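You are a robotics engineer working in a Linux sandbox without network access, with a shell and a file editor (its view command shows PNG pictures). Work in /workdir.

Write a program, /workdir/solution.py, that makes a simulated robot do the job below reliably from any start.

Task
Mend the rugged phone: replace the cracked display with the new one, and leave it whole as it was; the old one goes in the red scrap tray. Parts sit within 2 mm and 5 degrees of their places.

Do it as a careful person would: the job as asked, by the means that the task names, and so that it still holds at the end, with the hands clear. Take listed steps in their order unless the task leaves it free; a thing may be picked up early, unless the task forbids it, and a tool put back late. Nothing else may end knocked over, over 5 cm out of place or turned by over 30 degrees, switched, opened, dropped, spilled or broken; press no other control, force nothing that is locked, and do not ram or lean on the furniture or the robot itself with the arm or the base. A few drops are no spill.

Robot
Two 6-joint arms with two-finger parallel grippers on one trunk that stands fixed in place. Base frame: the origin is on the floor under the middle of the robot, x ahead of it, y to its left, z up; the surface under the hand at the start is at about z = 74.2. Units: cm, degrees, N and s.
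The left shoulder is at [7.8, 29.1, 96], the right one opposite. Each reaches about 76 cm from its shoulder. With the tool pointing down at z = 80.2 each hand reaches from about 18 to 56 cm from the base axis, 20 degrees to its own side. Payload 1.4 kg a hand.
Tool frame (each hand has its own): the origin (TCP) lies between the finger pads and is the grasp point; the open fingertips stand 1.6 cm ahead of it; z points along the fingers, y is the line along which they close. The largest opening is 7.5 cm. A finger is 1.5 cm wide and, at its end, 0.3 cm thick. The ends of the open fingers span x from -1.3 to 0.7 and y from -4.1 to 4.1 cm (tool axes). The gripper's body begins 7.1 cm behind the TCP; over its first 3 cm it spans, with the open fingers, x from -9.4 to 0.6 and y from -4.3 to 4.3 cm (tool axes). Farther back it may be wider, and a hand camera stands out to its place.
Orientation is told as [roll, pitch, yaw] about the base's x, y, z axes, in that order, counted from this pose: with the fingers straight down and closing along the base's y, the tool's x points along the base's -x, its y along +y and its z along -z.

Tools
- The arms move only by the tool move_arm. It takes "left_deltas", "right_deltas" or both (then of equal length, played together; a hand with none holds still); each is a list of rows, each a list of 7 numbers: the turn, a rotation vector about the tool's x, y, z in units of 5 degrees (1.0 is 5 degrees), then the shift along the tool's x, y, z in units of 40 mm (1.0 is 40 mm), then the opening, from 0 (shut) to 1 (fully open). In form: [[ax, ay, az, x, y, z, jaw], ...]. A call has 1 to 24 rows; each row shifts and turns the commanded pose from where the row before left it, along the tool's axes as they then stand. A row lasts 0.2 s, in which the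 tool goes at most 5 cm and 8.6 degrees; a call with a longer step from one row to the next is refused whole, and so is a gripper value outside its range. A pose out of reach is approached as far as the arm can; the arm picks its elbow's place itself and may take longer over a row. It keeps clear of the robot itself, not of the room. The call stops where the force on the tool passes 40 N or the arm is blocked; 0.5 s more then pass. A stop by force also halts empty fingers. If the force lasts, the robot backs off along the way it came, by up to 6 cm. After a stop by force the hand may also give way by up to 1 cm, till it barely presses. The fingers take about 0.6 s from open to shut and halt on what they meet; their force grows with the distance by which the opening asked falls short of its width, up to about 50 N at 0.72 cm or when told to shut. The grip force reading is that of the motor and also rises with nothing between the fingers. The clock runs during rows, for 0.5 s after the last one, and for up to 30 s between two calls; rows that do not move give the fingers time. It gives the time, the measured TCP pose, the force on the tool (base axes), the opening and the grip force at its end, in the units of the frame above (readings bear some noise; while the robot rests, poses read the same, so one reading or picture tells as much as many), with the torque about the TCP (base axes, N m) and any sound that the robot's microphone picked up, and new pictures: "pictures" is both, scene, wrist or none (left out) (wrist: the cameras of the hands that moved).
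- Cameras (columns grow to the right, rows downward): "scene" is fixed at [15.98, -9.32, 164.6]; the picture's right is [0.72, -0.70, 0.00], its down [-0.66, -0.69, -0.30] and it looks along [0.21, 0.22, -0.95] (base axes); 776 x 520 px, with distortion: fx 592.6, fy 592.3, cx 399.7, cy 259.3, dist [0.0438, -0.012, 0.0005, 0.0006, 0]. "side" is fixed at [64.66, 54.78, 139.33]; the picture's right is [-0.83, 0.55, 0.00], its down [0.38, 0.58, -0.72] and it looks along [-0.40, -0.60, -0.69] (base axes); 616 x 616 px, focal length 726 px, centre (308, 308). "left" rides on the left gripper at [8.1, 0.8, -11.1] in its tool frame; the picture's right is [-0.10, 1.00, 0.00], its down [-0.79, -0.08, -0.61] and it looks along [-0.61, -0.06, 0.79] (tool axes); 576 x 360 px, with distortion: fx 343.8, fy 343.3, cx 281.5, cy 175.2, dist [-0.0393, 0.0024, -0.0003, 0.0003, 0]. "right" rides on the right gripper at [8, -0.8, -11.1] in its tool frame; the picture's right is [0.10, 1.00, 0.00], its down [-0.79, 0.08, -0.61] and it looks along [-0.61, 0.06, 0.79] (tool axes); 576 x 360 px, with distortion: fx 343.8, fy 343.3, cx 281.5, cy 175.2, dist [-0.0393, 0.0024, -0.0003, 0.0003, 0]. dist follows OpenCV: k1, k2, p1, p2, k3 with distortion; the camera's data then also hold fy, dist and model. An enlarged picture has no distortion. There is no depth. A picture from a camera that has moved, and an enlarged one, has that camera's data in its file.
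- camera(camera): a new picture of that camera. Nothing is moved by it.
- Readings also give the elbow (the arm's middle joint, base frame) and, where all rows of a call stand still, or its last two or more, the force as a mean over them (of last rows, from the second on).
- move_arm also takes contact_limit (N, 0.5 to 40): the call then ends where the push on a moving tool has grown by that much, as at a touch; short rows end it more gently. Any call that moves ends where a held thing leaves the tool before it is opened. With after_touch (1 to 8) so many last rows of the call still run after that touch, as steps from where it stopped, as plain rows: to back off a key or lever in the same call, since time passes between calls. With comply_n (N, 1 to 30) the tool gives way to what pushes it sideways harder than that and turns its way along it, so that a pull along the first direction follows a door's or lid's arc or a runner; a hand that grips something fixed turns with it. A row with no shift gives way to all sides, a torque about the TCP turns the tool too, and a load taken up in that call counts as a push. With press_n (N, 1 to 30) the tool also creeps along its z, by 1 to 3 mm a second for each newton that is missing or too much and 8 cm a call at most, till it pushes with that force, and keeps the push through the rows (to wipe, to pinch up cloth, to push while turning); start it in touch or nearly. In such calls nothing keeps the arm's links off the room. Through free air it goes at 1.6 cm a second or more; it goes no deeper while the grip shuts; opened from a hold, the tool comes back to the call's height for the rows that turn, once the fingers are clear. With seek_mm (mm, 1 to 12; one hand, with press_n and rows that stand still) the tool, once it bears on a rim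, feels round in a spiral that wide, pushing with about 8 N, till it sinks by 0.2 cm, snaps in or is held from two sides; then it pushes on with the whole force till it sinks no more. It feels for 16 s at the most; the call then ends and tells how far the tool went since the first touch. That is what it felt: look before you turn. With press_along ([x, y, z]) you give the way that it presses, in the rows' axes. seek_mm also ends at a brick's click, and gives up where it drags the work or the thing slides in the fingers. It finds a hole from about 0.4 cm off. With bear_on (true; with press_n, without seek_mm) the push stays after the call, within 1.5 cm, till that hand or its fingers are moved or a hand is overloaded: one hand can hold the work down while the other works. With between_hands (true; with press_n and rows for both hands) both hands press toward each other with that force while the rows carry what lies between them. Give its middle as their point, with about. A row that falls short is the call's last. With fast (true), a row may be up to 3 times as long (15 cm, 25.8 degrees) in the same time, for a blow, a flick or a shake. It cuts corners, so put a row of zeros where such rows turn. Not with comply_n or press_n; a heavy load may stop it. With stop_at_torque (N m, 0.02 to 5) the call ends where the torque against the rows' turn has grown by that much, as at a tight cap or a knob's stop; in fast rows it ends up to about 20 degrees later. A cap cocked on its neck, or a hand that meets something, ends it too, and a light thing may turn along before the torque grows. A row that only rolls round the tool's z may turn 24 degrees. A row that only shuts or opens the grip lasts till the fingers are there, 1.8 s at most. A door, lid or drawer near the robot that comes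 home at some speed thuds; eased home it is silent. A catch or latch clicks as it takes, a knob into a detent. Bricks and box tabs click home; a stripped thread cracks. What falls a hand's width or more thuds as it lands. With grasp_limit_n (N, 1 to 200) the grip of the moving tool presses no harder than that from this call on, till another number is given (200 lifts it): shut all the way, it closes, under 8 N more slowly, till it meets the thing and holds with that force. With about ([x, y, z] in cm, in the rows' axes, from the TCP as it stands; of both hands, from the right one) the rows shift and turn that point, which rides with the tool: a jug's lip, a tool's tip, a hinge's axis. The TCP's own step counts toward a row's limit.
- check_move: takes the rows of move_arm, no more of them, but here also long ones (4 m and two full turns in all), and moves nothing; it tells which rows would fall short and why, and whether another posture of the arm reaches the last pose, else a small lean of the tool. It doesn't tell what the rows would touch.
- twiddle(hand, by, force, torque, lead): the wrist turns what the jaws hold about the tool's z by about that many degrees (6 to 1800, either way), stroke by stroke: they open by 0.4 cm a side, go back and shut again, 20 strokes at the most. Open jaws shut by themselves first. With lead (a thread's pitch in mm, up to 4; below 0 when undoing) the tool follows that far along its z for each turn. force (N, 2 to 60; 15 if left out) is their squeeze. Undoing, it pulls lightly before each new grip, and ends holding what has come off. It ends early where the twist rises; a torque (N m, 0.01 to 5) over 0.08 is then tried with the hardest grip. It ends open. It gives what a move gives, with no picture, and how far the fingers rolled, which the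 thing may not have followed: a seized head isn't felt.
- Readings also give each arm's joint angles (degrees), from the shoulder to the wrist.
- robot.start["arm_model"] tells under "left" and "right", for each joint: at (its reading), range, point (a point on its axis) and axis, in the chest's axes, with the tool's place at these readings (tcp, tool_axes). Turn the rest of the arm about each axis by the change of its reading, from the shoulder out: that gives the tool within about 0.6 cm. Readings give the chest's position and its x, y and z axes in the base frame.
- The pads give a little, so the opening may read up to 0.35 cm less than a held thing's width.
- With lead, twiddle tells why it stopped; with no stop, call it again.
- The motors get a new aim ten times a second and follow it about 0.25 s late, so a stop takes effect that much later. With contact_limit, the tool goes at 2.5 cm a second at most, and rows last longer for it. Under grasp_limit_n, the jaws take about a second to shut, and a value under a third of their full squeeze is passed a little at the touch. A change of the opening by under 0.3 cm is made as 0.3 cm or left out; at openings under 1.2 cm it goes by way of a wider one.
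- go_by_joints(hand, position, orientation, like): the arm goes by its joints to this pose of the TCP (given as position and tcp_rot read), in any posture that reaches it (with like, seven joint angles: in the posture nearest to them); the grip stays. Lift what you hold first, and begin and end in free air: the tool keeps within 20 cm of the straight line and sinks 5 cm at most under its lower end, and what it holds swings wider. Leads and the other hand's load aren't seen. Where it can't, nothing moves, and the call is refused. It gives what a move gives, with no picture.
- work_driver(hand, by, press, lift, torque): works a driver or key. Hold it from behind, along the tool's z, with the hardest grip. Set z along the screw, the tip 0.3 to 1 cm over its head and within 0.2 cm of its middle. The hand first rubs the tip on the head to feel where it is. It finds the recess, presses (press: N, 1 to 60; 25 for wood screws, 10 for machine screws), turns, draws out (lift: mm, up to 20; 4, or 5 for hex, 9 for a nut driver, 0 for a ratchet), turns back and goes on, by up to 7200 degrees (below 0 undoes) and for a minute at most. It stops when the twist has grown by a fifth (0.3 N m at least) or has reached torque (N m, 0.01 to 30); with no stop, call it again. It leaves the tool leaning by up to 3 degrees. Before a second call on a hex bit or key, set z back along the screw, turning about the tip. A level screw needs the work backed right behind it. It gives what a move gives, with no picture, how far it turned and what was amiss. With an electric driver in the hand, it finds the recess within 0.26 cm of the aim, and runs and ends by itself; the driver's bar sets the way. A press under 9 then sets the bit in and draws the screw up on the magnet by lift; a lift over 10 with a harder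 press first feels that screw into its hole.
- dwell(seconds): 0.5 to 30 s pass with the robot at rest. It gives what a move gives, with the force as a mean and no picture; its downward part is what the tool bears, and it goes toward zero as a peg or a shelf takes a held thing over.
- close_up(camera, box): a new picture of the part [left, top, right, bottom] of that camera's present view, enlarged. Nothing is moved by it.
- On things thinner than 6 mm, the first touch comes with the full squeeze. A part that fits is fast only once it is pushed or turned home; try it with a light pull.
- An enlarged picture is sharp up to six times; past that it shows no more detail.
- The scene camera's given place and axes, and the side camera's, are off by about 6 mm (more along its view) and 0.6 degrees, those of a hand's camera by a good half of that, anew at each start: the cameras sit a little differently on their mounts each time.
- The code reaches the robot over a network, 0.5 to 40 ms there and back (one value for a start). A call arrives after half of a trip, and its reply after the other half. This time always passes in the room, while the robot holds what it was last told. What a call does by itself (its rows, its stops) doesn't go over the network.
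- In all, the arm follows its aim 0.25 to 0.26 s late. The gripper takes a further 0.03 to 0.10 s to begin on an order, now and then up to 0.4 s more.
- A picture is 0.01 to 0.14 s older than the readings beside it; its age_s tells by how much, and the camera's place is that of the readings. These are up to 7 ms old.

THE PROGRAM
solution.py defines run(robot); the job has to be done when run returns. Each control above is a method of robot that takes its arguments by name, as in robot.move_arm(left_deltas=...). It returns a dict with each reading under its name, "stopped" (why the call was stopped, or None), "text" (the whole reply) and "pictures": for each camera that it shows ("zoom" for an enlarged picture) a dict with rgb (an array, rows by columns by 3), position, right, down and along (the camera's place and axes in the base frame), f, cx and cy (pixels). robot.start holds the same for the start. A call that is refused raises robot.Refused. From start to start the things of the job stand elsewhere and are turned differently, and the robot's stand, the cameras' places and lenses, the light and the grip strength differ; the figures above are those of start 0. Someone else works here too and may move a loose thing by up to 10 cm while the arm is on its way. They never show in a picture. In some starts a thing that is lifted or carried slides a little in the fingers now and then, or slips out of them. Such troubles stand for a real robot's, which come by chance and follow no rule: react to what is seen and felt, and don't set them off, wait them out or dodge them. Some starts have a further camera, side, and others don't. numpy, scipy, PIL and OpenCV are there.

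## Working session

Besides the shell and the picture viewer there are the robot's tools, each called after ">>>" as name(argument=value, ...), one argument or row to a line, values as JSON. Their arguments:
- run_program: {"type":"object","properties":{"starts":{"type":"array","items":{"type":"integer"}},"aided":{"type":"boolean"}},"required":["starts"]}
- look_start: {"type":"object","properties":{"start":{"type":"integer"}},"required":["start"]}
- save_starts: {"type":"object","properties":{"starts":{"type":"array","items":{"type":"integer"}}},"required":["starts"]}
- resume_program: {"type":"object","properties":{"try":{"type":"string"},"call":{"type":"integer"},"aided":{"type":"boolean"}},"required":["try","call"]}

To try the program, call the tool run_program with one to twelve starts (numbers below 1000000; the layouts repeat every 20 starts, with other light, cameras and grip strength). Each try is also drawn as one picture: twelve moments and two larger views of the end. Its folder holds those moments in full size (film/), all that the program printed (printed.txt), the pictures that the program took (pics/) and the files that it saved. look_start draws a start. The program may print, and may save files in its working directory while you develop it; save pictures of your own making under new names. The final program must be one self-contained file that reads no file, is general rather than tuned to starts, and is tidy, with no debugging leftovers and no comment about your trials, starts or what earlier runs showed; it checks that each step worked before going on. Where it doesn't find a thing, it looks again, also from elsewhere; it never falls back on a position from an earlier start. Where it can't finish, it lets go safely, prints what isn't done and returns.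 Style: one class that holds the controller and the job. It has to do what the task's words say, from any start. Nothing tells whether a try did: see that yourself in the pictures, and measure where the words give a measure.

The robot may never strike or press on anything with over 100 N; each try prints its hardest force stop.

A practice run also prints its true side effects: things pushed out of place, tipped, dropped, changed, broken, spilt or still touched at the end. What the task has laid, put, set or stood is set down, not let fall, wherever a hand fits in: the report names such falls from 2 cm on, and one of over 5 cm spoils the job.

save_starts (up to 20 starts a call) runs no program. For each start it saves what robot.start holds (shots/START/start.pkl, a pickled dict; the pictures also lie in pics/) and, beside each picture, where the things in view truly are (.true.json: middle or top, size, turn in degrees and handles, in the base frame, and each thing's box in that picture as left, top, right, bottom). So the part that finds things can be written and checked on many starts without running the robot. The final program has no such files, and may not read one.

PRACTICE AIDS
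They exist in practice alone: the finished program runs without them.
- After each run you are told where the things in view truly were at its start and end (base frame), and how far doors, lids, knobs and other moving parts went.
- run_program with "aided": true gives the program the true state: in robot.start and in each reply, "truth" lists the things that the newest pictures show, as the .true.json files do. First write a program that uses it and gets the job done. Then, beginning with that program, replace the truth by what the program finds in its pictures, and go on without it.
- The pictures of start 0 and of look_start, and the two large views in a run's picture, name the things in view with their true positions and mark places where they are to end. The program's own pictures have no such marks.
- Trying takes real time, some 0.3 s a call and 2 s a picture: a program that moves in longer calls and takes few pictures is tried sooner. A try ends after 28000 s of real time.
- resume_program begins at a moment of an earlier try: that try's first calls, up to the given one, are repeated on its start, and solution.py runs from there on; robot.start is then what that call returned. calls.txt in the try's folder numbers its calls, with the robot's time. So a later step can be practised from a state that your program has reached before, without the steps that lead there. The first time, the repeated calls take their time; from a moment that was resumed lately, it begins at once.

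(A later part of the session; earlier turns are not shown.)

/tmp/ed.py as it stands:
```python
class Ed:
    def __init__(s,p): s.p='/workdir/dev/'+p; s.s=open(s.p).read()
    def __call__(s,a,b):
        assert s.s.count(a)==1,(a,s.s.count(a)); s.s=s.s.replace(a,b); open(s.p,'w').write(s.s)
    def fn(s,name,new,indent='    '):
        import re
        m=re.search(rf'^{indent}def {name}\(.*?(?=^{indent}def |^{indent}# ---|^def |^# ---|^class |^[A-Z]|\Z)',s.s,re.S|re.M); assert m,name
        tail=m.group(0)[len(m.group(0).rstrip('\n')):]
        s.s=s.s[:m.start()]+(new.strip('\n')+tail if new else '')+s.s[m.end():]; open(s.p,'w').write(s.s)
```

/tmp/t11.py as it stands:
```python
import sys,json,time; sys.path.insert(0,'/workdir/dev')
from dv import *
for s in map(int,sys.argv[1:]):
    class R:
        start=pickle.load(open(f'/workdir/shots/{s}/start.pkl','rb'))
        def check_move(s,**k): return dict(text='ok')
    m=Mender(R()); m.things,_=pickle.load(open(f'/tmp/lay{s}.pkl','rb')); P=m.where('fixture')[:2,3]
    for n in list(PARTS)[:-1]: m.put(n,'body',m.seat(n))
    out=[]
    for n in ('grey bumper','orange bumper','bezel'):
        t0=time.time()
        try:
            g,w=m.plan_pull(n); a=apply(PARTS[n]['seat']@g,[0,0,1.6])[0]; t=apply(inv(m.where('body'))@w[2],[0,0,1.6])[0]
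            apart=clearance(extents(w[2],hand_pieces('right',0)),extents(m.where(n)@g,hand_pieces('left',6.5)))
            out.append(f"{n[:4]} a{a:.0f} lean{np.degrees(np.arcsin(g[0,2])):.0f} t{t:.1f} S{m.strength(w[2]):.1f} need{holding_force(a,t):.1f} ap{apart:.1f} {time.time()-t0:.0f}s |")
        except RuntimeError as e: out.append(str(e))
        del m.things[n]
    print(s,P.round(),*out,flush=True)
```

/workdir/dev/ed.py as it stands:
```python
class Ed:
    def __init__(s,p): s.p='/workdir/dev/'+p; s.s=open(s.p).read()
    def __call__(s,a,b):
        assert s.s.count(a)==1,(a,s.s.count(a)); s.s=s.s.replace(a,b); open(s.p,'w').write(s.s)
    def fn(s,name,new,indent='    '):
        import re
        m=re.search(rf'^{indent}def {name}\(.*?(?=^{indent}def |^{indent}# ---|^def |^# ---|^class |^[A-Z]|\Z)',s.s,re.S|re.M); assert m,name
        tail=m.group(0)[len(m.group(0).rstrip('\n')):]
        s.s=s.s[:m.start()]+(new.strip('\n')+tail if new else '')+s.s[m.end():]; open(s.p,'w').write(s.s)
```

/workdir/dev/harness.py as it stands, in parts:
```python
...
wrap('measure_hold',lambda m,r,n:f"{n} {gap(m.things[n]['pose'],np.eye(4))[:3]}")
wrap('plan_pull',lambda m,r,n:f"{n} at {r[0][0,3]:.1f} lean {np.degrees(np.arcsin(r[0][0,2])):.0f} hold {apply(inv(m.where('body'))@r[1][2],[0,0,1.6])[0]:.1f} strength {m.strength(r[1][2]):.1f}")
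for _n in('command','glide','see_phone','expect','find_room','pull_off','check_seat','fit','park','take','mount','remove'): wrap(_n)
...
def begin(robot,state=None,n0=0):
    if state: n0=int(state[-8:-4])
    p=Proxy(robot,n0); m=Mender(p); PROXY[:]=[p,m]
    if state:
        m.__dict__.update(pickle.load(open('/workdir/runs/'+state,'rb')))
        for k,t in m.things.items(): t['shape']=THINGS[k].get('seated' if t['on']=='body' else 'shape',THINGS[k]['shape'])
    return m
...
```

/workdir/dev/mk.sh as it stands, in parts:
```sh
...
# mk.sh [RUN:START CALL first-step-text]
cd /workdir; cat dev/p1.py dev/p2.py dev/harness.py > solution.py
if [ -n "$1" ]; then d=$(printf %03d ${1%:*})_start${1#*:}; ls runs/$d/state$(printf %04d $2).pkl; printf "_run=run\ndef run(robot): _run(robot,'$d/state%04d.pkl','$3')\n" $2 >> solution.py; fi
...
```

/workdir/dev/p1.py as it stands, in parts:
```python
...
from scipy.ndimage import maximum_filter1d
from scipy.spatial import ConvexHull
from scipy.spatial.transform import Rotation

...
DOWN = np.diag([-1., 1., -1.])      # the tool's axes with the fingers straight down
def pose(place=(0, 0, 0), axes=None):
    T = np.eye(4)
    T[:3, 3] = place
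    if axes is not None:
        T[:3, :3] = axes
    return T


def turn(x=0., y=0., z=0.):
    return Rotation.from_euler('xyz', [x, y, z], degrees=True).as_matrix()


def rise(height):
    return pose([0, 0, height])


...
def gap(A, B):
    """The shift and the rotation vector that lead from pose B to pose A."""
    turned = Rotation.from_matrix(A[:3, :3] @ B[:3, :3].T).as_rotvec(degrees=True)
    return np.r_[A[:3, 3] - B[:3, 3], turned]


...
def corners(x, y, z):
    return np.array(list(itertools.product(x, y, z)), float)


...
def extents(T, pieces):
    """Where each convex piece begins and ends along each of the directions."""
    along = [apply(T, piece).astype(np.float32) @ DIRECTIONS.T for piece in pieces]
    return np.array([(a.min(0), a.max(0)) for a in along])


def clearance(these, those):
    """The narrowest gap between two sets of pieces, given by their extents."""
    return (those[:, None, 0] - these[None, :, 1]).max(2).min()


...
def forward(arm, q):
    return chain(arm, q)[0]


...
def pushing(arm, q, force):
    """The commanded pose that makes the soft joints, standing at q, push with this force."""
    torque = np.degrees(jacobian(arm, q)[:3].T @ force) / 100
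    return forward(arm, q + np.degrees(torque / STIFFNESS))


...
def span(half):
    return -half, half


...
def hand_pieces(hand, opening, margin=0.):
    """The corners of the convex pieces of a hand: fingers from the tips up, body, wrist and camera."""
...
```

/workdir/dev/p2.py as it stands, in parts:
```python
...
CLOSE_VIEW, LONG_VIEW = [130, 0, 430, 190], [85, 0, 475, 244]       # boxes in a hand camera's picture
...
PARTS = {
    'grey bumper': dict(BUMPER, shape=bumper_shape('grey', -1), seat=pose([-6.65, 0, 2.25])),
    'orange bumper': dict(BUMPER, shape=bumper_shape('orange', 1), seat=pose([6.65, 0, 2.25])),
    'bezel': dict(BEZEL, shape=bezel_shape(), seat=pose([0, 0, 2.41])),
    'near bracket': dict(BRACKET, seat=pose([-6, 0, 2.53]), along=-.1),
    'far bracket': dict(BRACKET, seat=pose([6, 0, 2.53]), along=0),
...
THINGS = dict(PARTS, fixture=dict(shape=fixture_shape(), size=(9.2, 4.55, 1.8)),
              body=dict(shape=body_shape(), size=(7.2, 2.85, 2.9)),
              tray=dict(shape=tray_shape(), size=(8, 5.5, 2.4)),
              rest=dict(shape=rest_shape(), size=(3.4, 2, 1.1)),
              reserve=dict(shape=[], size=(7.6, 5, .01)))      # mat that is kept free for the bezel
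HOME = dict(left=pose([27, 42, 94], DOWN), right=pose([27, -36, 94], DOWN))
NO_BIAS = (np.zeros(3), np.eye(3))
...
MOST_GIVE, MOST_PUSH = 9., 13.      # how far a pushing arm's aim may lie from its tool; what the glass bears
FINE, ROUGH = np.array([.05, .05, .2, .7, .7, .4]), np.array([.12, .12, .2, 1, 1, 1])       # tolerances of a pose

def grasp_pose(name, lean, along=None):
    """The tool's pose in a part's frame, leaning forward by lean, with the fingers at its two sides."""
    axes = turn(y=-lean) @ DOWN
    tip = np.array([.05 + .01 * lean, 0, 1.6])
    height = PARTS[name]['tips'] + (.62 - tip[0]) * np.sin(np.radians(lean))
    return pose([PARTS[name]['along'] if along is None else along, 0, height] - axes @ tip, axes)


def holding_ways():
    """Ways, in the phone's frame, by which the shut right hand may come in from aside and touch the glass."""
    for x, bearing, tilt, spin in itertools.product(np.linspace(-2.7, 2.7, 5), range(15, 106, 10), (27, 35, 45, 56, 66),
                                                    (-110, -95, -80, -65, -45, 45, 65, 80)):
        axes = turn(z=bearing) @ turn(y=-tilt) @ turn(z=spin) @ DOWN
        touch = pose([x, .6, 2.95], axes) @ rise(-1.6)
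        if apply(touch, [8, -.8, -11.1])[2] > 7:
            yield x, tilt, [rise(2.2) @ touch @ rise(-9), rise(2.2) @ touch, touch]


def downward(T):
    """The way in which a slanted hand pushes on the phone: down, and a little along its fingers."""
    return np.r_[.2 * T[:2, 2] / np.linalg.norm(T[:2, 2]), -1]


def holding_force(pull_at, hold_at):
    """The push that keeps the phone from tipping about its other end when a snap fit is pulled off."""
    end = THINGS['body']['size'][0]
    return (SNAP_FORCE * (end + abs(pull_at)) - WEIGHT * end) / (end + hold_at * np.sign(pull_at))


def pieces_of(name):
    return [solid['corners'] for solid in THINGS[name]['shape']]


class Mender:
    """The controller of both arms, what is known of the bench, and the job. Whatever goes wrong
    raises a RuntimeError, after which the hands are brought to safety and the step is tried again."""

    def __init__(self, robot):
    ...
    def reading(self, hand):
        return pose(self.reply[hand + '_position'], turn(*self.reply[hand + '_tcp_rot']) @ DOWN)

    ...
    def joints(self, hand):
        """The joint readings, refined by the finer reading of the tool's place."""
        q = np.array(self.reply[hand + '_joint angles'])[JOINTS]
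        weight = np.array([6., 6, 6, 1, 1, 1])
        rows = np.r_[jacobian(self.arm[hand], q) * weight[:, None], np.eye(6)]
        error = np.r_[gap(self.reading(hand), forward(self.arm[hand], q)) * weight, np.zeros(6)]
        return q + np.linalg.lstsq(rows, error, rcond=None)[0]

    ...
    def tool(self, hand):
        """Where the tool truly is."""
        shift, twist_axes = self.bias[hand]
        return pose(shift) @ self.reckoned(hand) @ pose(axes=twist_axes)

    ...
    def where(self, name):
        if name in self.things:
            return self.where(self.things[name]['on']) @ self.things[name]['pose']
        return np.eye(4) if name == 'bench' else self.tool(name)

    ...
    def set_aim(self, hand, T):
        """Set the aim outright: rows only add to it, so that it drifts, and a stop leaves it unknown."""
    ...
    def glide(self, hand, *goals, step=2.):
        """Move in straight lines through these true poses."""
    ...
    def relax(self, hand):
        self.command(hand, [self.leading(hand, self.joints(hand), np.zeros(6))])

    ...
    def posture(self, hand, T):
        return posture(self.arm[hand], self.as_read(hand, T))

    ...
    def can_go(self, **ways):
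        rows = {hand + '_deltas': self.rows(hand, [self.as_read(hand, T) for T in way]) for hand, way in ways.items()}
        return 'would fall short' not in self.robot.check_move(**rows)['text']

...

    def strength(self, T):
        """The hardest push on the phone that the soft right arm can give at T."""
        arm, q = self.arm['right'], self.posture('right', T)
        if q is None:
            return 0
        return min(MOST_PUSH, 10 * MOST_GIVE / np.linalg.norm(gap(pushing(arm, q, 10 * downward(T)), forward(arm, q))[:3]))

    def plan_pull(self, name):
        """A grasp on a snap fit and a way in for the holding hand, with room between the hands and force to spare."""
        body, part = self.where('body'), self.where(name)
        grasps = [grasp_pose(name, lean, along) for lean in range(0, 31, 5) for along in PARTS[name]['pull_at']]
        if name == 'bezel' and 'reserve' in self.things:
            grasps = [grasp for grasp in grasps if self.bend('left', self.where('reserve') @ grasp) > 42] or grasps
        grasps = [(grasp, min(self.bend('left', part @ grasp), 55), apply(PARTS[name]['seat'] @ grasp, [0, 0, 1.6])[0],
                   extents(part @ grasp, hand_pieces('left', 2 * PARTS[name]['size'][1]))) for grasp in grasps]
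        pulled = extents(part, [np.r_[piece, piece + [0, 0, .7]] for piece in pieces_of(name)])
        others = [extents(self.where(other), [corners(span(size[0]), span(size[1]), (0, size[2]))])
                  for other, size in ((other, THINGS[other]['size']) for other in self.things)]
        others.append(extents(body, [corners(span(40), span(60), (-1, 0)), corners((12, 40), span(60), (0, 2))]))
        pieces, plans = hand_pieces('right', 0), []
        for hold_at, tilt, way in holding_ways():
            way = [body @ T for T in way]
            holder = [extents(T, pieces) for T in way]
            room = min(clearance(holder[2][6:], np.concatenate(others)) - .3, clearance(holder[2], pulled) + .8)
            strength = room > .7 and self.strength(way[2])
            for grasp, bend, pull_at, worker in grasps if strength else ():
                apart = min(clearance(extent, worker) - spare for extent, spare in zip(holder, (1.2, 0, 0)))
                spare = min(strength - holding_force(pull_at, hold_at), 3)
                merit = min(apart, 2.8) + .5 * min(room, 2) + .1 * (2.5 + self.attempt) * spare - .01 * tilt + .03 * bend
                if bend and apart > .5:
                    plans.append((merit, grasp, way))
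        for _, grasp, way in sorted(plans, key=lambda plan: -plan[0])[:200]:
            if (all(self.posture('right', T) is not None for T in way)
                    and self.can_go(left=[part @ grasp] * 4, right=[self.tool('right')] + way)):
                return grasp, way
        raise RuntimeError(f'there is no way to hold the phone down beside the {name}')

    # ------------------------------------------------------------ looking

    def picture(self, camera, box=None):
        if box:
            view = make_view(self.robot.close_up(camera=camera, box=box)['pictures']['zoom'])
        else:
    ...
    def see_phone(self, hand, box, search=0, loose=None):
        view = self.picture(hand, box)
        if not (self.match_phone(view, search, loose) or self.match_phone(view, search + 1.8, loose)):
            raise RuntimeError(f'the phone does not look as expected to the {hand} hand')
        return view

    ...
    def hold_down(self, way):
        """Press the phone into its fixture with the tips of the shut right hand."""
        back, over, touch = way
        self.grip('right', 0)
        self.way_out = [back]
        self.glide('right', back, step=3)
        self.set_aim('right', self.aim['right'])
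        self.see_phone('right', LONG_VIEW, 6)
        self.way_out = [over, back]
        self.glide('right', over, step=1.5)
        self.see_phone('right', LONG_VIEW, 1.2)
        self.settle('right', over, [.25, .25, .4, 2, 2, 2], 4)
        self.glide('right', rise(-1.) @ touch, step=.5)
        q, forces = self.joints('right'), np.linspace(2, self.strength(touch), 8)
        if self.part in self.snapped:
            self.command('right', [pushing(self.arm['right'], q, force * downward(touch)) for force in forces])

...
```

```bash
cd /workdir && cat > /tmp/e5.py <<'EOF'
from ed import Ed
e=Ed('p1.py')
e("from scipy.spatial import ConvexHull\n","from scipy.optimize import differential_evolution\nfrom scipy.spatial import ConvexHull\n")
e=Ed('p2.py')
e.fn('holding_ways','''
def holding_way(body, x, y, bearing, tilt, spin):
    """The poses by which the shut right hand comes in from aside and touches the glass at x, y."""
    touch = body @ pose([x, y, 2.95], turn(z=bearing) @ turn(y=-tilt) @ turn(z=spin) @ DOWN) @ rise(-1.6)
    return [rise(2.2) @ touch @ rise(-9), rise(2.2) @ touch, touch]
''',indent='')
e.fn('strength','''
    def strength(self, q):
        """The hardest push on the phone that the soft right arm can give in this posture."""
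        T = forward(self.arm['right'], q)
        give = np.linalg.norm(gap(pushing(self.arm['right'], q, 10 * downward(T)), T)[:3])
        return min(MOST_PUSH, 10 * MOST_GIVE / give)
''')
e.fn('plan_pull','''
    def plan_pull(self, name):
        """A grasp on a snap fit and a way in for the holding hand, with room between the hands and force to spare."""
        def merit(choice, along):
            grasp, way = grasp_pose(name, choice[0], along), holding_way(body, *choice[1:])
            holder, worker = [extents(T, shut) for T in way], extents(part @ grasp, gripping)
            room = min(clearance(holder[2][6:], others) - .3, clearance(holder[2], pulled) + .8)
            apart = min(clearance(extent, worker) - spare for extent, spare in zip(holder, (1.2, 0, 0)))
            value = min(apart, 2.2) + min(apart - 1, 0) + min(room, 1.5) + 2 * min(room - .7, 0)
            if min(apart, room) < 0:
                return value - 20
            q, bend = self.posture('right', way[2]), min(self.bend('left', T @ grasp) for T in places)
            if q is None or not bend:
                return value - 10
            leeway = min(q[2] - 38, np.abs(q[:, None] - self.arm['right']['range']).min(), 18)
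            spare = self.strength(q) - holding_force(PARTS[name]['seat'][0, 3] + along, choice[1])
            return value + (.35 + .1 * self.attempt) * min(spare, 1.5) + .08 * leeway + .05 * min(bend, 52)

        body, part = self.where('body'), self.where(name)
        places = [part] + [self.where(each) for each in ['reserve'] if name == 'bezel' and each in self.things]
        shut, gripping = hand_pieces('right', 0), hand_pieces('left', 2 * PARTS[name]['size'][1])
        pulled = extents(part, [np.r_[piece, piece + [0, 0, .7]] for piece in pieces_of(name)])
        others = np.concatenate([extents(body, SURROUNDINGS)] + [extents(self.where(each), [box_of(each)]) for each in self.things])
        plans, rng = [], np.random.default_rng(self.attempt)
        for enough in (7, 6, 3):
            for along in PARTS[name]['pull_at']:
                result = differential_evolution(lambda choice: -merit(choice, along), PULL_CHOICES, maxiter=25, popsize=10,
                                                init='latinhypercube', polish=False, seed=rng)
                grasp, way = grasp_pose(name, result.x[0], along), holding_way(body, *result.x[1:])
                if self.can_go(left=[part @ grasp] * 4, right=[self.tool('right')] + way):
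                    plans.append((-result.fun, grasp, way))
            if plans and max(plan[0] for plan in plans) > enough:
                return max(plans, key=lambda plan: plan[0])[1:]
        raise RuntimeError(f'there is no way to hold the phone down beside the {name}')
''')
e("init='latinhypercube', polish","polish")
e('''def pieces_of(name):
    return [solid['corners'] for solid in THINGS[name]['shape']]
''','''def pieces_of(name):
    return [solid['corners'] for solid in THINGS[name]['shape']]


def box_of(name):
    length, width, height = THINGS[name]['size']
    return corners(span(length), span(width), (0, height))
''')
e('''FINE, ROUGH =''','''# The ranges of the pulling hand's lean, and of the holding hand's place on the glass, bearing, tilt and spin.
PULL_CHOICES = [(0, 31), (-3.5, 3.5), (.3, 1.1), (10, 120), (25, 70), (-115, 115)]
# In the phone's frame: the bench, and the leaflet that leans back behind the phone.
SURROUNDINGS = [corners(span(40), span(60), (-1, 0)),
                np.r_[corners((11, 40), span(60), [0]), corners((19, 40), span(60), [26])]]
FINE, ROUGH =''')
e("        q, forces = self.joints('right'), np.linspace(2, self.strength(touch), 8)\n","        q = self.joints('right')\n        forces = np.linspace(2, self.strength(q), 8)\n")
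e('''        self.way_out = [back]
        self.glide('right', back, step=3)
        self.set_aim('right', self.aim['right'])
        self.see_phone('right', LONG_VIEW, 6)
        self.way_out = [over, back]
        self.glide('right', over, step=1.5)
''','''        self.way_out = [back]
        self.glide('right', back, step=3)
        self.set_aim('right', self.aim['right'])
        self.see_phone('right', LONG_VIEW, 6)
        self.glide('right', over, step=1.5)
''')
e('''        self.glide('right', rise(-1.) @ touch, step=.5)
''','''        self.way_out = [self.tool('right'), back]
        self.glide('right', rise(-1.) @ touch, step=.5)
''')
e=Ed('harness.py')
e("strength {m.strength(r[1][2]):.1f}","strength {m.strength(m.posture('right',r[1][2])):.1f} q {m.posture('right',r[1][2]).round()} apart {clearance(extents(r[1][2],hand_pieces('right',0)),extents(m.where(n)@r[0],hand_pieces('left',6.5))):.1f}")
EOF
PYTHONPATH=dev python3 /tmp/e5.py; sed -i "s/S{m.strength(w\[2\]):.1f}/S{m.strength(m.posture('right',w[2])):.1f} q{m.posture('right',w[2])[2:].round()}/" /tmp/t11.py; sed -i "s/^from dv import \*/from dv import *\nimport dv\n_de=differential_evolution\ndef de(*a,**k):\n    r=_de(*a,**k); print(round(-r.fun,1),end=' '); return r\ndv.differential_evolution=de/" /tmp/t11.py;  (python3 /tmp/t11.py 0 1 7 8 10 >/tmp/o1 &  python3 /tmp/t11.py 11 12 13 15 >/tmp/o2; wait); cat /tmp/o1 /tmp/o2
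```

```text
5.4 5.4 5.7 8.3 7.4 4.3 0 [38. 10.] grey a-6 lean18 t1.6 S13.0 q[ 57.  47.  39. -54.] need14.5 ap1.2 8s | oran a7 lean0 t1.8 S10.9 q[125. -54.  80.  95.] need9.2 ap2.5 4s | beze a6 lean1 t-0.5 S13.0 q[114. -32. 124. -57.] need11.6 ap3.8 6s |
8.3 8.3 6.3 7.7 1 [43. -0.] grey a-6 lean30 t-0.1 S13.0 q[91. 12. 35. 34.] need11.0 ap2.7 2s | oran a7 lean18 t0.4 S12.7 q[132. -46.  77.  99.] need11.0 ap2.7 4s | beze a-6 lean31 t0.9 S13.0 q[ 57.  59.  41. -64.] need12.1 ap2.5 7s |
8.3 7.5 5.7 5.9 5.8 6.6 7 [48.  4.] grey a-6 lean30 t-0.1 S13.0 q[72. 10. 34. 46.] need11.0 ap2.8 3s | oran a7 lean22 t0.2 S10.8 q[115. -36.  79. 100.] need11.4 ap2.6 3s | beze a-6 lean31 t0.2 S13.0 q[57. 34. 44. 29.] need10.9 ap2.0 12s |
4.3 -6.3 5.7 8.2 7.3 3.3 8 [38. 14.] grey a-6 lean18 t-0.5 S13.0 q[83. -2. 41. 58.] need10.5 ap1.1 8s | oran a7 lean0 t3.2 S9.2 q[114. -44.  68. -97.] need7.9 ap2.8 4s | beze a6 lean0 t-0.7 S13.0 q[ 99. -20. 125. -55.] need12.0 ap3.7 6s |
8.3 8.3 6.3 7.1 10 [43.  4.] grey a-6 lean29 t-0.9 S13.0 q[87.  6. 35. 46.] need9.9 ap2.9 3s | oran a7 lean11 t1.2 S11.4 q[124. -46.  78.  99.] need10.0 ap2.9 4s | beze a-6 lean31 t-0.3 S13.0 q[57. 48. 53. 34.] need10.1 ap1.4 7s |
8.3 8.2 6.4 6.8 6.3 6.7 11 [43. 10.] grey a-6 lean30 t-0.9 S13.0 q[78.  5. 37. 50.] need9.9 ap3.2 3s | oran a7 lean5 t2.6 S9.9 q[114. -35.  94.  99.] need8.5 ap2.5 4s | beze a-6 lean30 t0.2 S13.0 q[56. 38. 51. 42.] need10.8 ap1.2 12s |
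8.3 7.7 5.5 5.7 5.3 4.9 5.9 5.8 12 [48. 14.] grey a-6 lean31 t-0.5 S12.4 q[58.  1. 37. 58.] need10.5 ap3.5 3s | oran a7 lean12 t2.5 S8.2 q[ 95. -37.  60. -99.] need8.6 ap2.4 5s | beze a6 lean11 t1.0 S9.8 q[84. -3. 96. 95.] need9.6 ap0.9 18s |
8.3 7.9 6.6 5.7 6.2 5.4 13 [43. 20.] grey a-6 lean30 t-0.8 S11.9 q[57.  4. 43. 65.] need10.0 ap2.7 4s | oran a7 lean1 t3.4 S8.2 q[ 91. -28.  68. -97.] need7.8 ap2.6 5s | beze a6 lean0 t-1.2 S12.1 q[ 64.   6. 127. -45.] need13.0 ap3.6 14s |
5.9 5.0 6.5 8.3 7.3 4.9 15 [38.  4.] grey a-6 lean18 t-0.1 S13.0 q[101.  -5.  34.  51.] need11.1 ap1.9 7s | oran a7 lean4 t0.2 S12.6 q[133. -41.  85.  97.] need11.2 ap3.1 3s | beze a6 lean0 t-0.2 S12.6 q[135. -46.  87.  73.] need11.3 ap2.1 7s |
```

```bash
cd /workdir && cat > /tmp/e6.py <<'EOF'
from ed import Ed
e=Ed('p2.py')
e('''        for enough in (7, 6, 3):
            for along in PARTS[name]['pull_at']:
                result = differential_evolution(lambda choice: -merit(choice, along), PULL_CHOICES, maxiter=25, popsize=10,
                                                polish=False, seed=rng)
''','''        for enough in (6.5, 5.5, 3):
            for along, spin in itertools.product(PARTS[name]['pull_at'], ((-115, -45), (45, 115))):
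                result = differential_evolution(lambda choice: -merit(choice, along), PULL_CHOICES + [spin], maxiter=28,
                                                popsize=7, polish=False, seed=rng)
''')
e("place on the glass, bearing, tilt and spin.","place on the glass, bearing and tilt.")
e(", (25, 70), (-115, 115)]",", (25, 70)]")
e.fn('stop_holding','''
    def stop_holding(self):
        way, self.way_out = self.way_out, []
        if way:
            self.relax('right')
            self.glide('right', *way, step=1.2)
            self.glide('right', HOME['right'], step=3)
            self.bias['right'] = NO_BIAS
''')
EOF
PYTHONPATH=dev python3 /tmp/e6.py;  (python3 /tmp/t11.py 0 1 7 8 10 >/tmp/o1 &  python3 /tmp/t11.py 11 12 13 15 >/tmp/o2; wait); cat /tmp/o1 /tmp/o2
cat > /tmp/x1.py <<'EOF'

def run(robot):
    m=begin(robot,'042_start51/state0024.pkl',0); m.robot.n=55
    m.jaw=dict(left=0.,right=0.); m.set_aim('right',m.reading('right'))
    T0=m.tool('right')
    def shot(tag):
        p=robot.close_up(camera='right',box=[200,60,380,172])['pictures']['zoom']; cv2.imwrite(f'{tag}.png',p['rgb'][:,:,::-1])
        print(tag,m.reply['right_position'],m.reply['right_ft_force'],m.reply['right_gripper_width'],m.reply['left_position'],m.reply['text'].partition('heard')[2])
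    shot('p0')
    for i,d in enumerate((.6,1.2,1.8,2.6)):
        m.glide('right',T0@rise(-d),step=.3); shot(f'p{i+1}')
EOF
cat dev/p1.py dev/p2.py dev/harness.py /tmp/x1.py > solution.py
```

```text
-6.4 -7.6 6.7 -7.3 8.3 8.3 6.9 7.5 -7.4 -11.8 0 [38. 10.] grey a-6 lean19 t0.0 S13.0 q[ 95. -12.  37.  59.] need11.3 ap1.9 8s | oran a7 lean0 t2.0 S10.7 q[125. -48.  85.  98.] need9.0 ap2.6 5s | beze a6 lean0 t-0.4 S13.0 q[113. -31. 124. -58.] need11.5 ap3.9 11s |
8.3 -7.7 8.3 8.3 6.3 5.6 7.1 -21.1 1 [43. -0.] grey a-6 lean29 t-0.1 S13.0 q[91.  8. 33. 39.] need11.1 ap2.3 4s | oran a7 lean18 t-0.0 S13.0 q[133. -48.  72.  96.] need11.7 ap2.9 8s | beze a-6 lean31 t-0.0 S13.0 q[66. 48. 52. 26.] need10.5 ap1.6 10s |
8.3 -7.4 7.6 7.6 5.9 4.4 6.6 -11.8 7 [48.  4.] grey a-6 lean31 t-1.0 S13.0 q[65. 24. 35. 39.] need9.8 ap3.1 4s | oran a7 lean22 t1.1 S9.9 q[116. -53.  48. -98.] need10.1 ap2.4 7s | beze a-6 lean31 t0.2 S13.0 q[57. 31. 41. 30.] need10.9 ap2.2 10s |
-6.4 -7.6 6.7 -7.3 8.1 8.3 6.6 6.8 -7.3 -21.2 8 [38. 14.] grey a-6 lean19 t0.0 S13.0 q[ 86. -12.  40.  65.] need11.3 ap1.9 9s | oran a7 lean1 t3.4 S9.2 q[113. -42.  71. -98.] need7.8 ap2.8 7s | beze a6 lean0 t1.0 S10.1 q[ 114.  -33.   88. -100.] need9.5 ap3.4 10s |
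8.3 -7.4 8.3 8.3 6.2 5.0 7.2 -10.6 10 [43.  4.] grey a-6 lean29 t-0.2 S13.0 q[91. -4. 35. 49.] need10.9 ap2.8 4s | oran a7 lean12 t1.0 S11.6 q[125. -50.  75.  96.] need10.2 ap2.9 6s | beze a-6 lean31 t-0.1 S13.0 q[56. 49. 54. 34.] need10.3 ap1.4 11s |
8.3 -7.5 8.2 8.3 6.4 7.0 6.6 2.6 11 [43. 10.] grey a-6 lean30 t-0.4 S13.0 q[83. -4. 38. 54.] need10.6 ap2.6 5s | oran a7 lean5 t3.2 S9.4 q[114. -44.  59. -97.] need8.0 ap2.4 7s | beze a6 lean1 t-0.3 S12.9 q[108. -32. 120. -62.] need11.4 ap3.8 11s |
8.3 -7.4 7.4 7.6 5.9 4.7 5.9 -25.0 5.9 4.6 -7.2 -10.4 12 [48. 14.] grey a-6 lean31 t-0.5 S12.4 q[59. -4. 37. 59.] need10.5 ap3.6 5s | oran a7 lean12 t2.6 S8.2 q[ 95. -38.  58. -99.] need8.6 ap2.4 8s | beze a-6 lean30 t-0.0 S12.3 q[ 59. -10.  35.  65.] need10.5 ap3.5 22s |
8.3 -7.4 7.8 7.9 6.3 6.4 5.3 -10.7 6.3 6.2 5.4 -10.6 13 [43. 20.] grey a-6 lean29 t-0.7 S12.0 q[57.  7. 43. 65.] need10.2 ap2.8 5s | oran a7 lean1 t3.5 S8.2 q[ 91. -29.  68. -96.] need7.8 ap2.6 8s | beze a6 lean1 t2.6 S8.8 q[  89.  -19.   89. -100.] need8.0 ap3.0 21s |
1.0 -7.3 6.8 -7.4 8.3 8.3 7.3 7.5 -7.5 -24.9 15 [38.  4.] grey a-6 lean19 t-0.1 S13.0 q[102.  -8.  35.  51.] need11.1 ap1.7 9s | oran a7 lean2 t1.8 S11.5 q[134. -49.  91.  97.] need9.2 ap3.3 5s | beze a6 lean0 t-0.3 S13.0 q[127. -42. 122. -60.] need11.4 ap3.8 10s |
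```

>>> resume_program(
  try="042_start51",
  call=55,
)

```text
start 51: the program ran to its end; ended at 99 s after 10 calls; force stops 0; side effects: rp cracked is still touched; rp grey is still touched; picture: runs/046_start51/film.png
truly, at the start (base frame, cm): rugged phone body middle [43.0, 9.5, 76.3], turned -90.0 degrees; new display middle [51.0, 28.5, 75.5], turned -51.0 degrees; phone bezel middle [43.0, 9.5, 77.0], turned -90.0 degrees; orange bumper middle [49.6, 9.5, 77.1], turned -90.0 degrees; grey bumper middle [36.3, 9.5, 77.1], turned -90.0 degrees; cracked display middle [43.0, 9.5, 76.8], turned -90.0 degrees; scrap top [43.0, -13.0, 74.6], turned -90.0 degrees; screen rest middle [51.0, 28.5, 74.7], turned -54.0 degrees; red scrap tray middle [43.0, -13.0, 75.4], turned -90.0 degrees; leaflet middle [66.0, -3.3, 87.5], turned -97.0 degrees; purple cloth middle [41.8, -38.2, 75.5], its own corners [[45.0, -31.5, 74.2], [38.8, -36.9, 74.1], [36.2, -48.6, 74.1], [52.6, -37.1, 74.1]], 25% lying open
truly, at the end (base frame, cm): rugged phone body middle [43.0, 9.3, 76.8], turned -90.0 degrees; new display middle [51.0, 28.5, 75.5], turned -51.0 degrees; display bracket middle [49.0, 9.2, 77.5], turned -89.0 degrees; phone bezel middle [43.0, 9.1, 77.6], turned -90.0 degrees; orange bumper middle [49.6, 9.1, 77.8], turned -90.0 degrees; grey bumper middle [36.4, 9.3, 78.3], turned -90.0 degrees; cracked display middle [43.0, 8.9, 77.5], turned -90.0 degrees; scrap top [43.0, -13.0, 74.6], turned -90.0 degrees; screen rest middle [51.0, 28.5, 74.7], turned -54.0 degrees; red scrap tray middle [43.0, -13.0, 75.4], turned -90.0 degrees; leaflet middle [66.0, -3.3, 87.5], turned -97.0 degrees
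p0 [44.54, 9.07, 79.16] [0.4, -0.1, 0.9] 0.0 [36.18, 9.82, 79.28] 
p1 [44.7, 8.82, 79.31] [3.7, 3.4, -1.6] 0.0 [36.2, 9.8, 79.29] 
p2 [44.71, 8.66, 79.37] [7.1, 6.3, -2.7] 0.0 [36.2, 9.8, 79.31] 
p3 [44.7, 8.47, 79.6] [2.8, 5.5, -2.5] 0.0 [36.21, 9.79, 79.33] 
p4 [44.76, 8.1, 80.02] [3.7, 6.7, -4.4] 0.0 [36.23, 9.67, 79.56] : pop, pop
```

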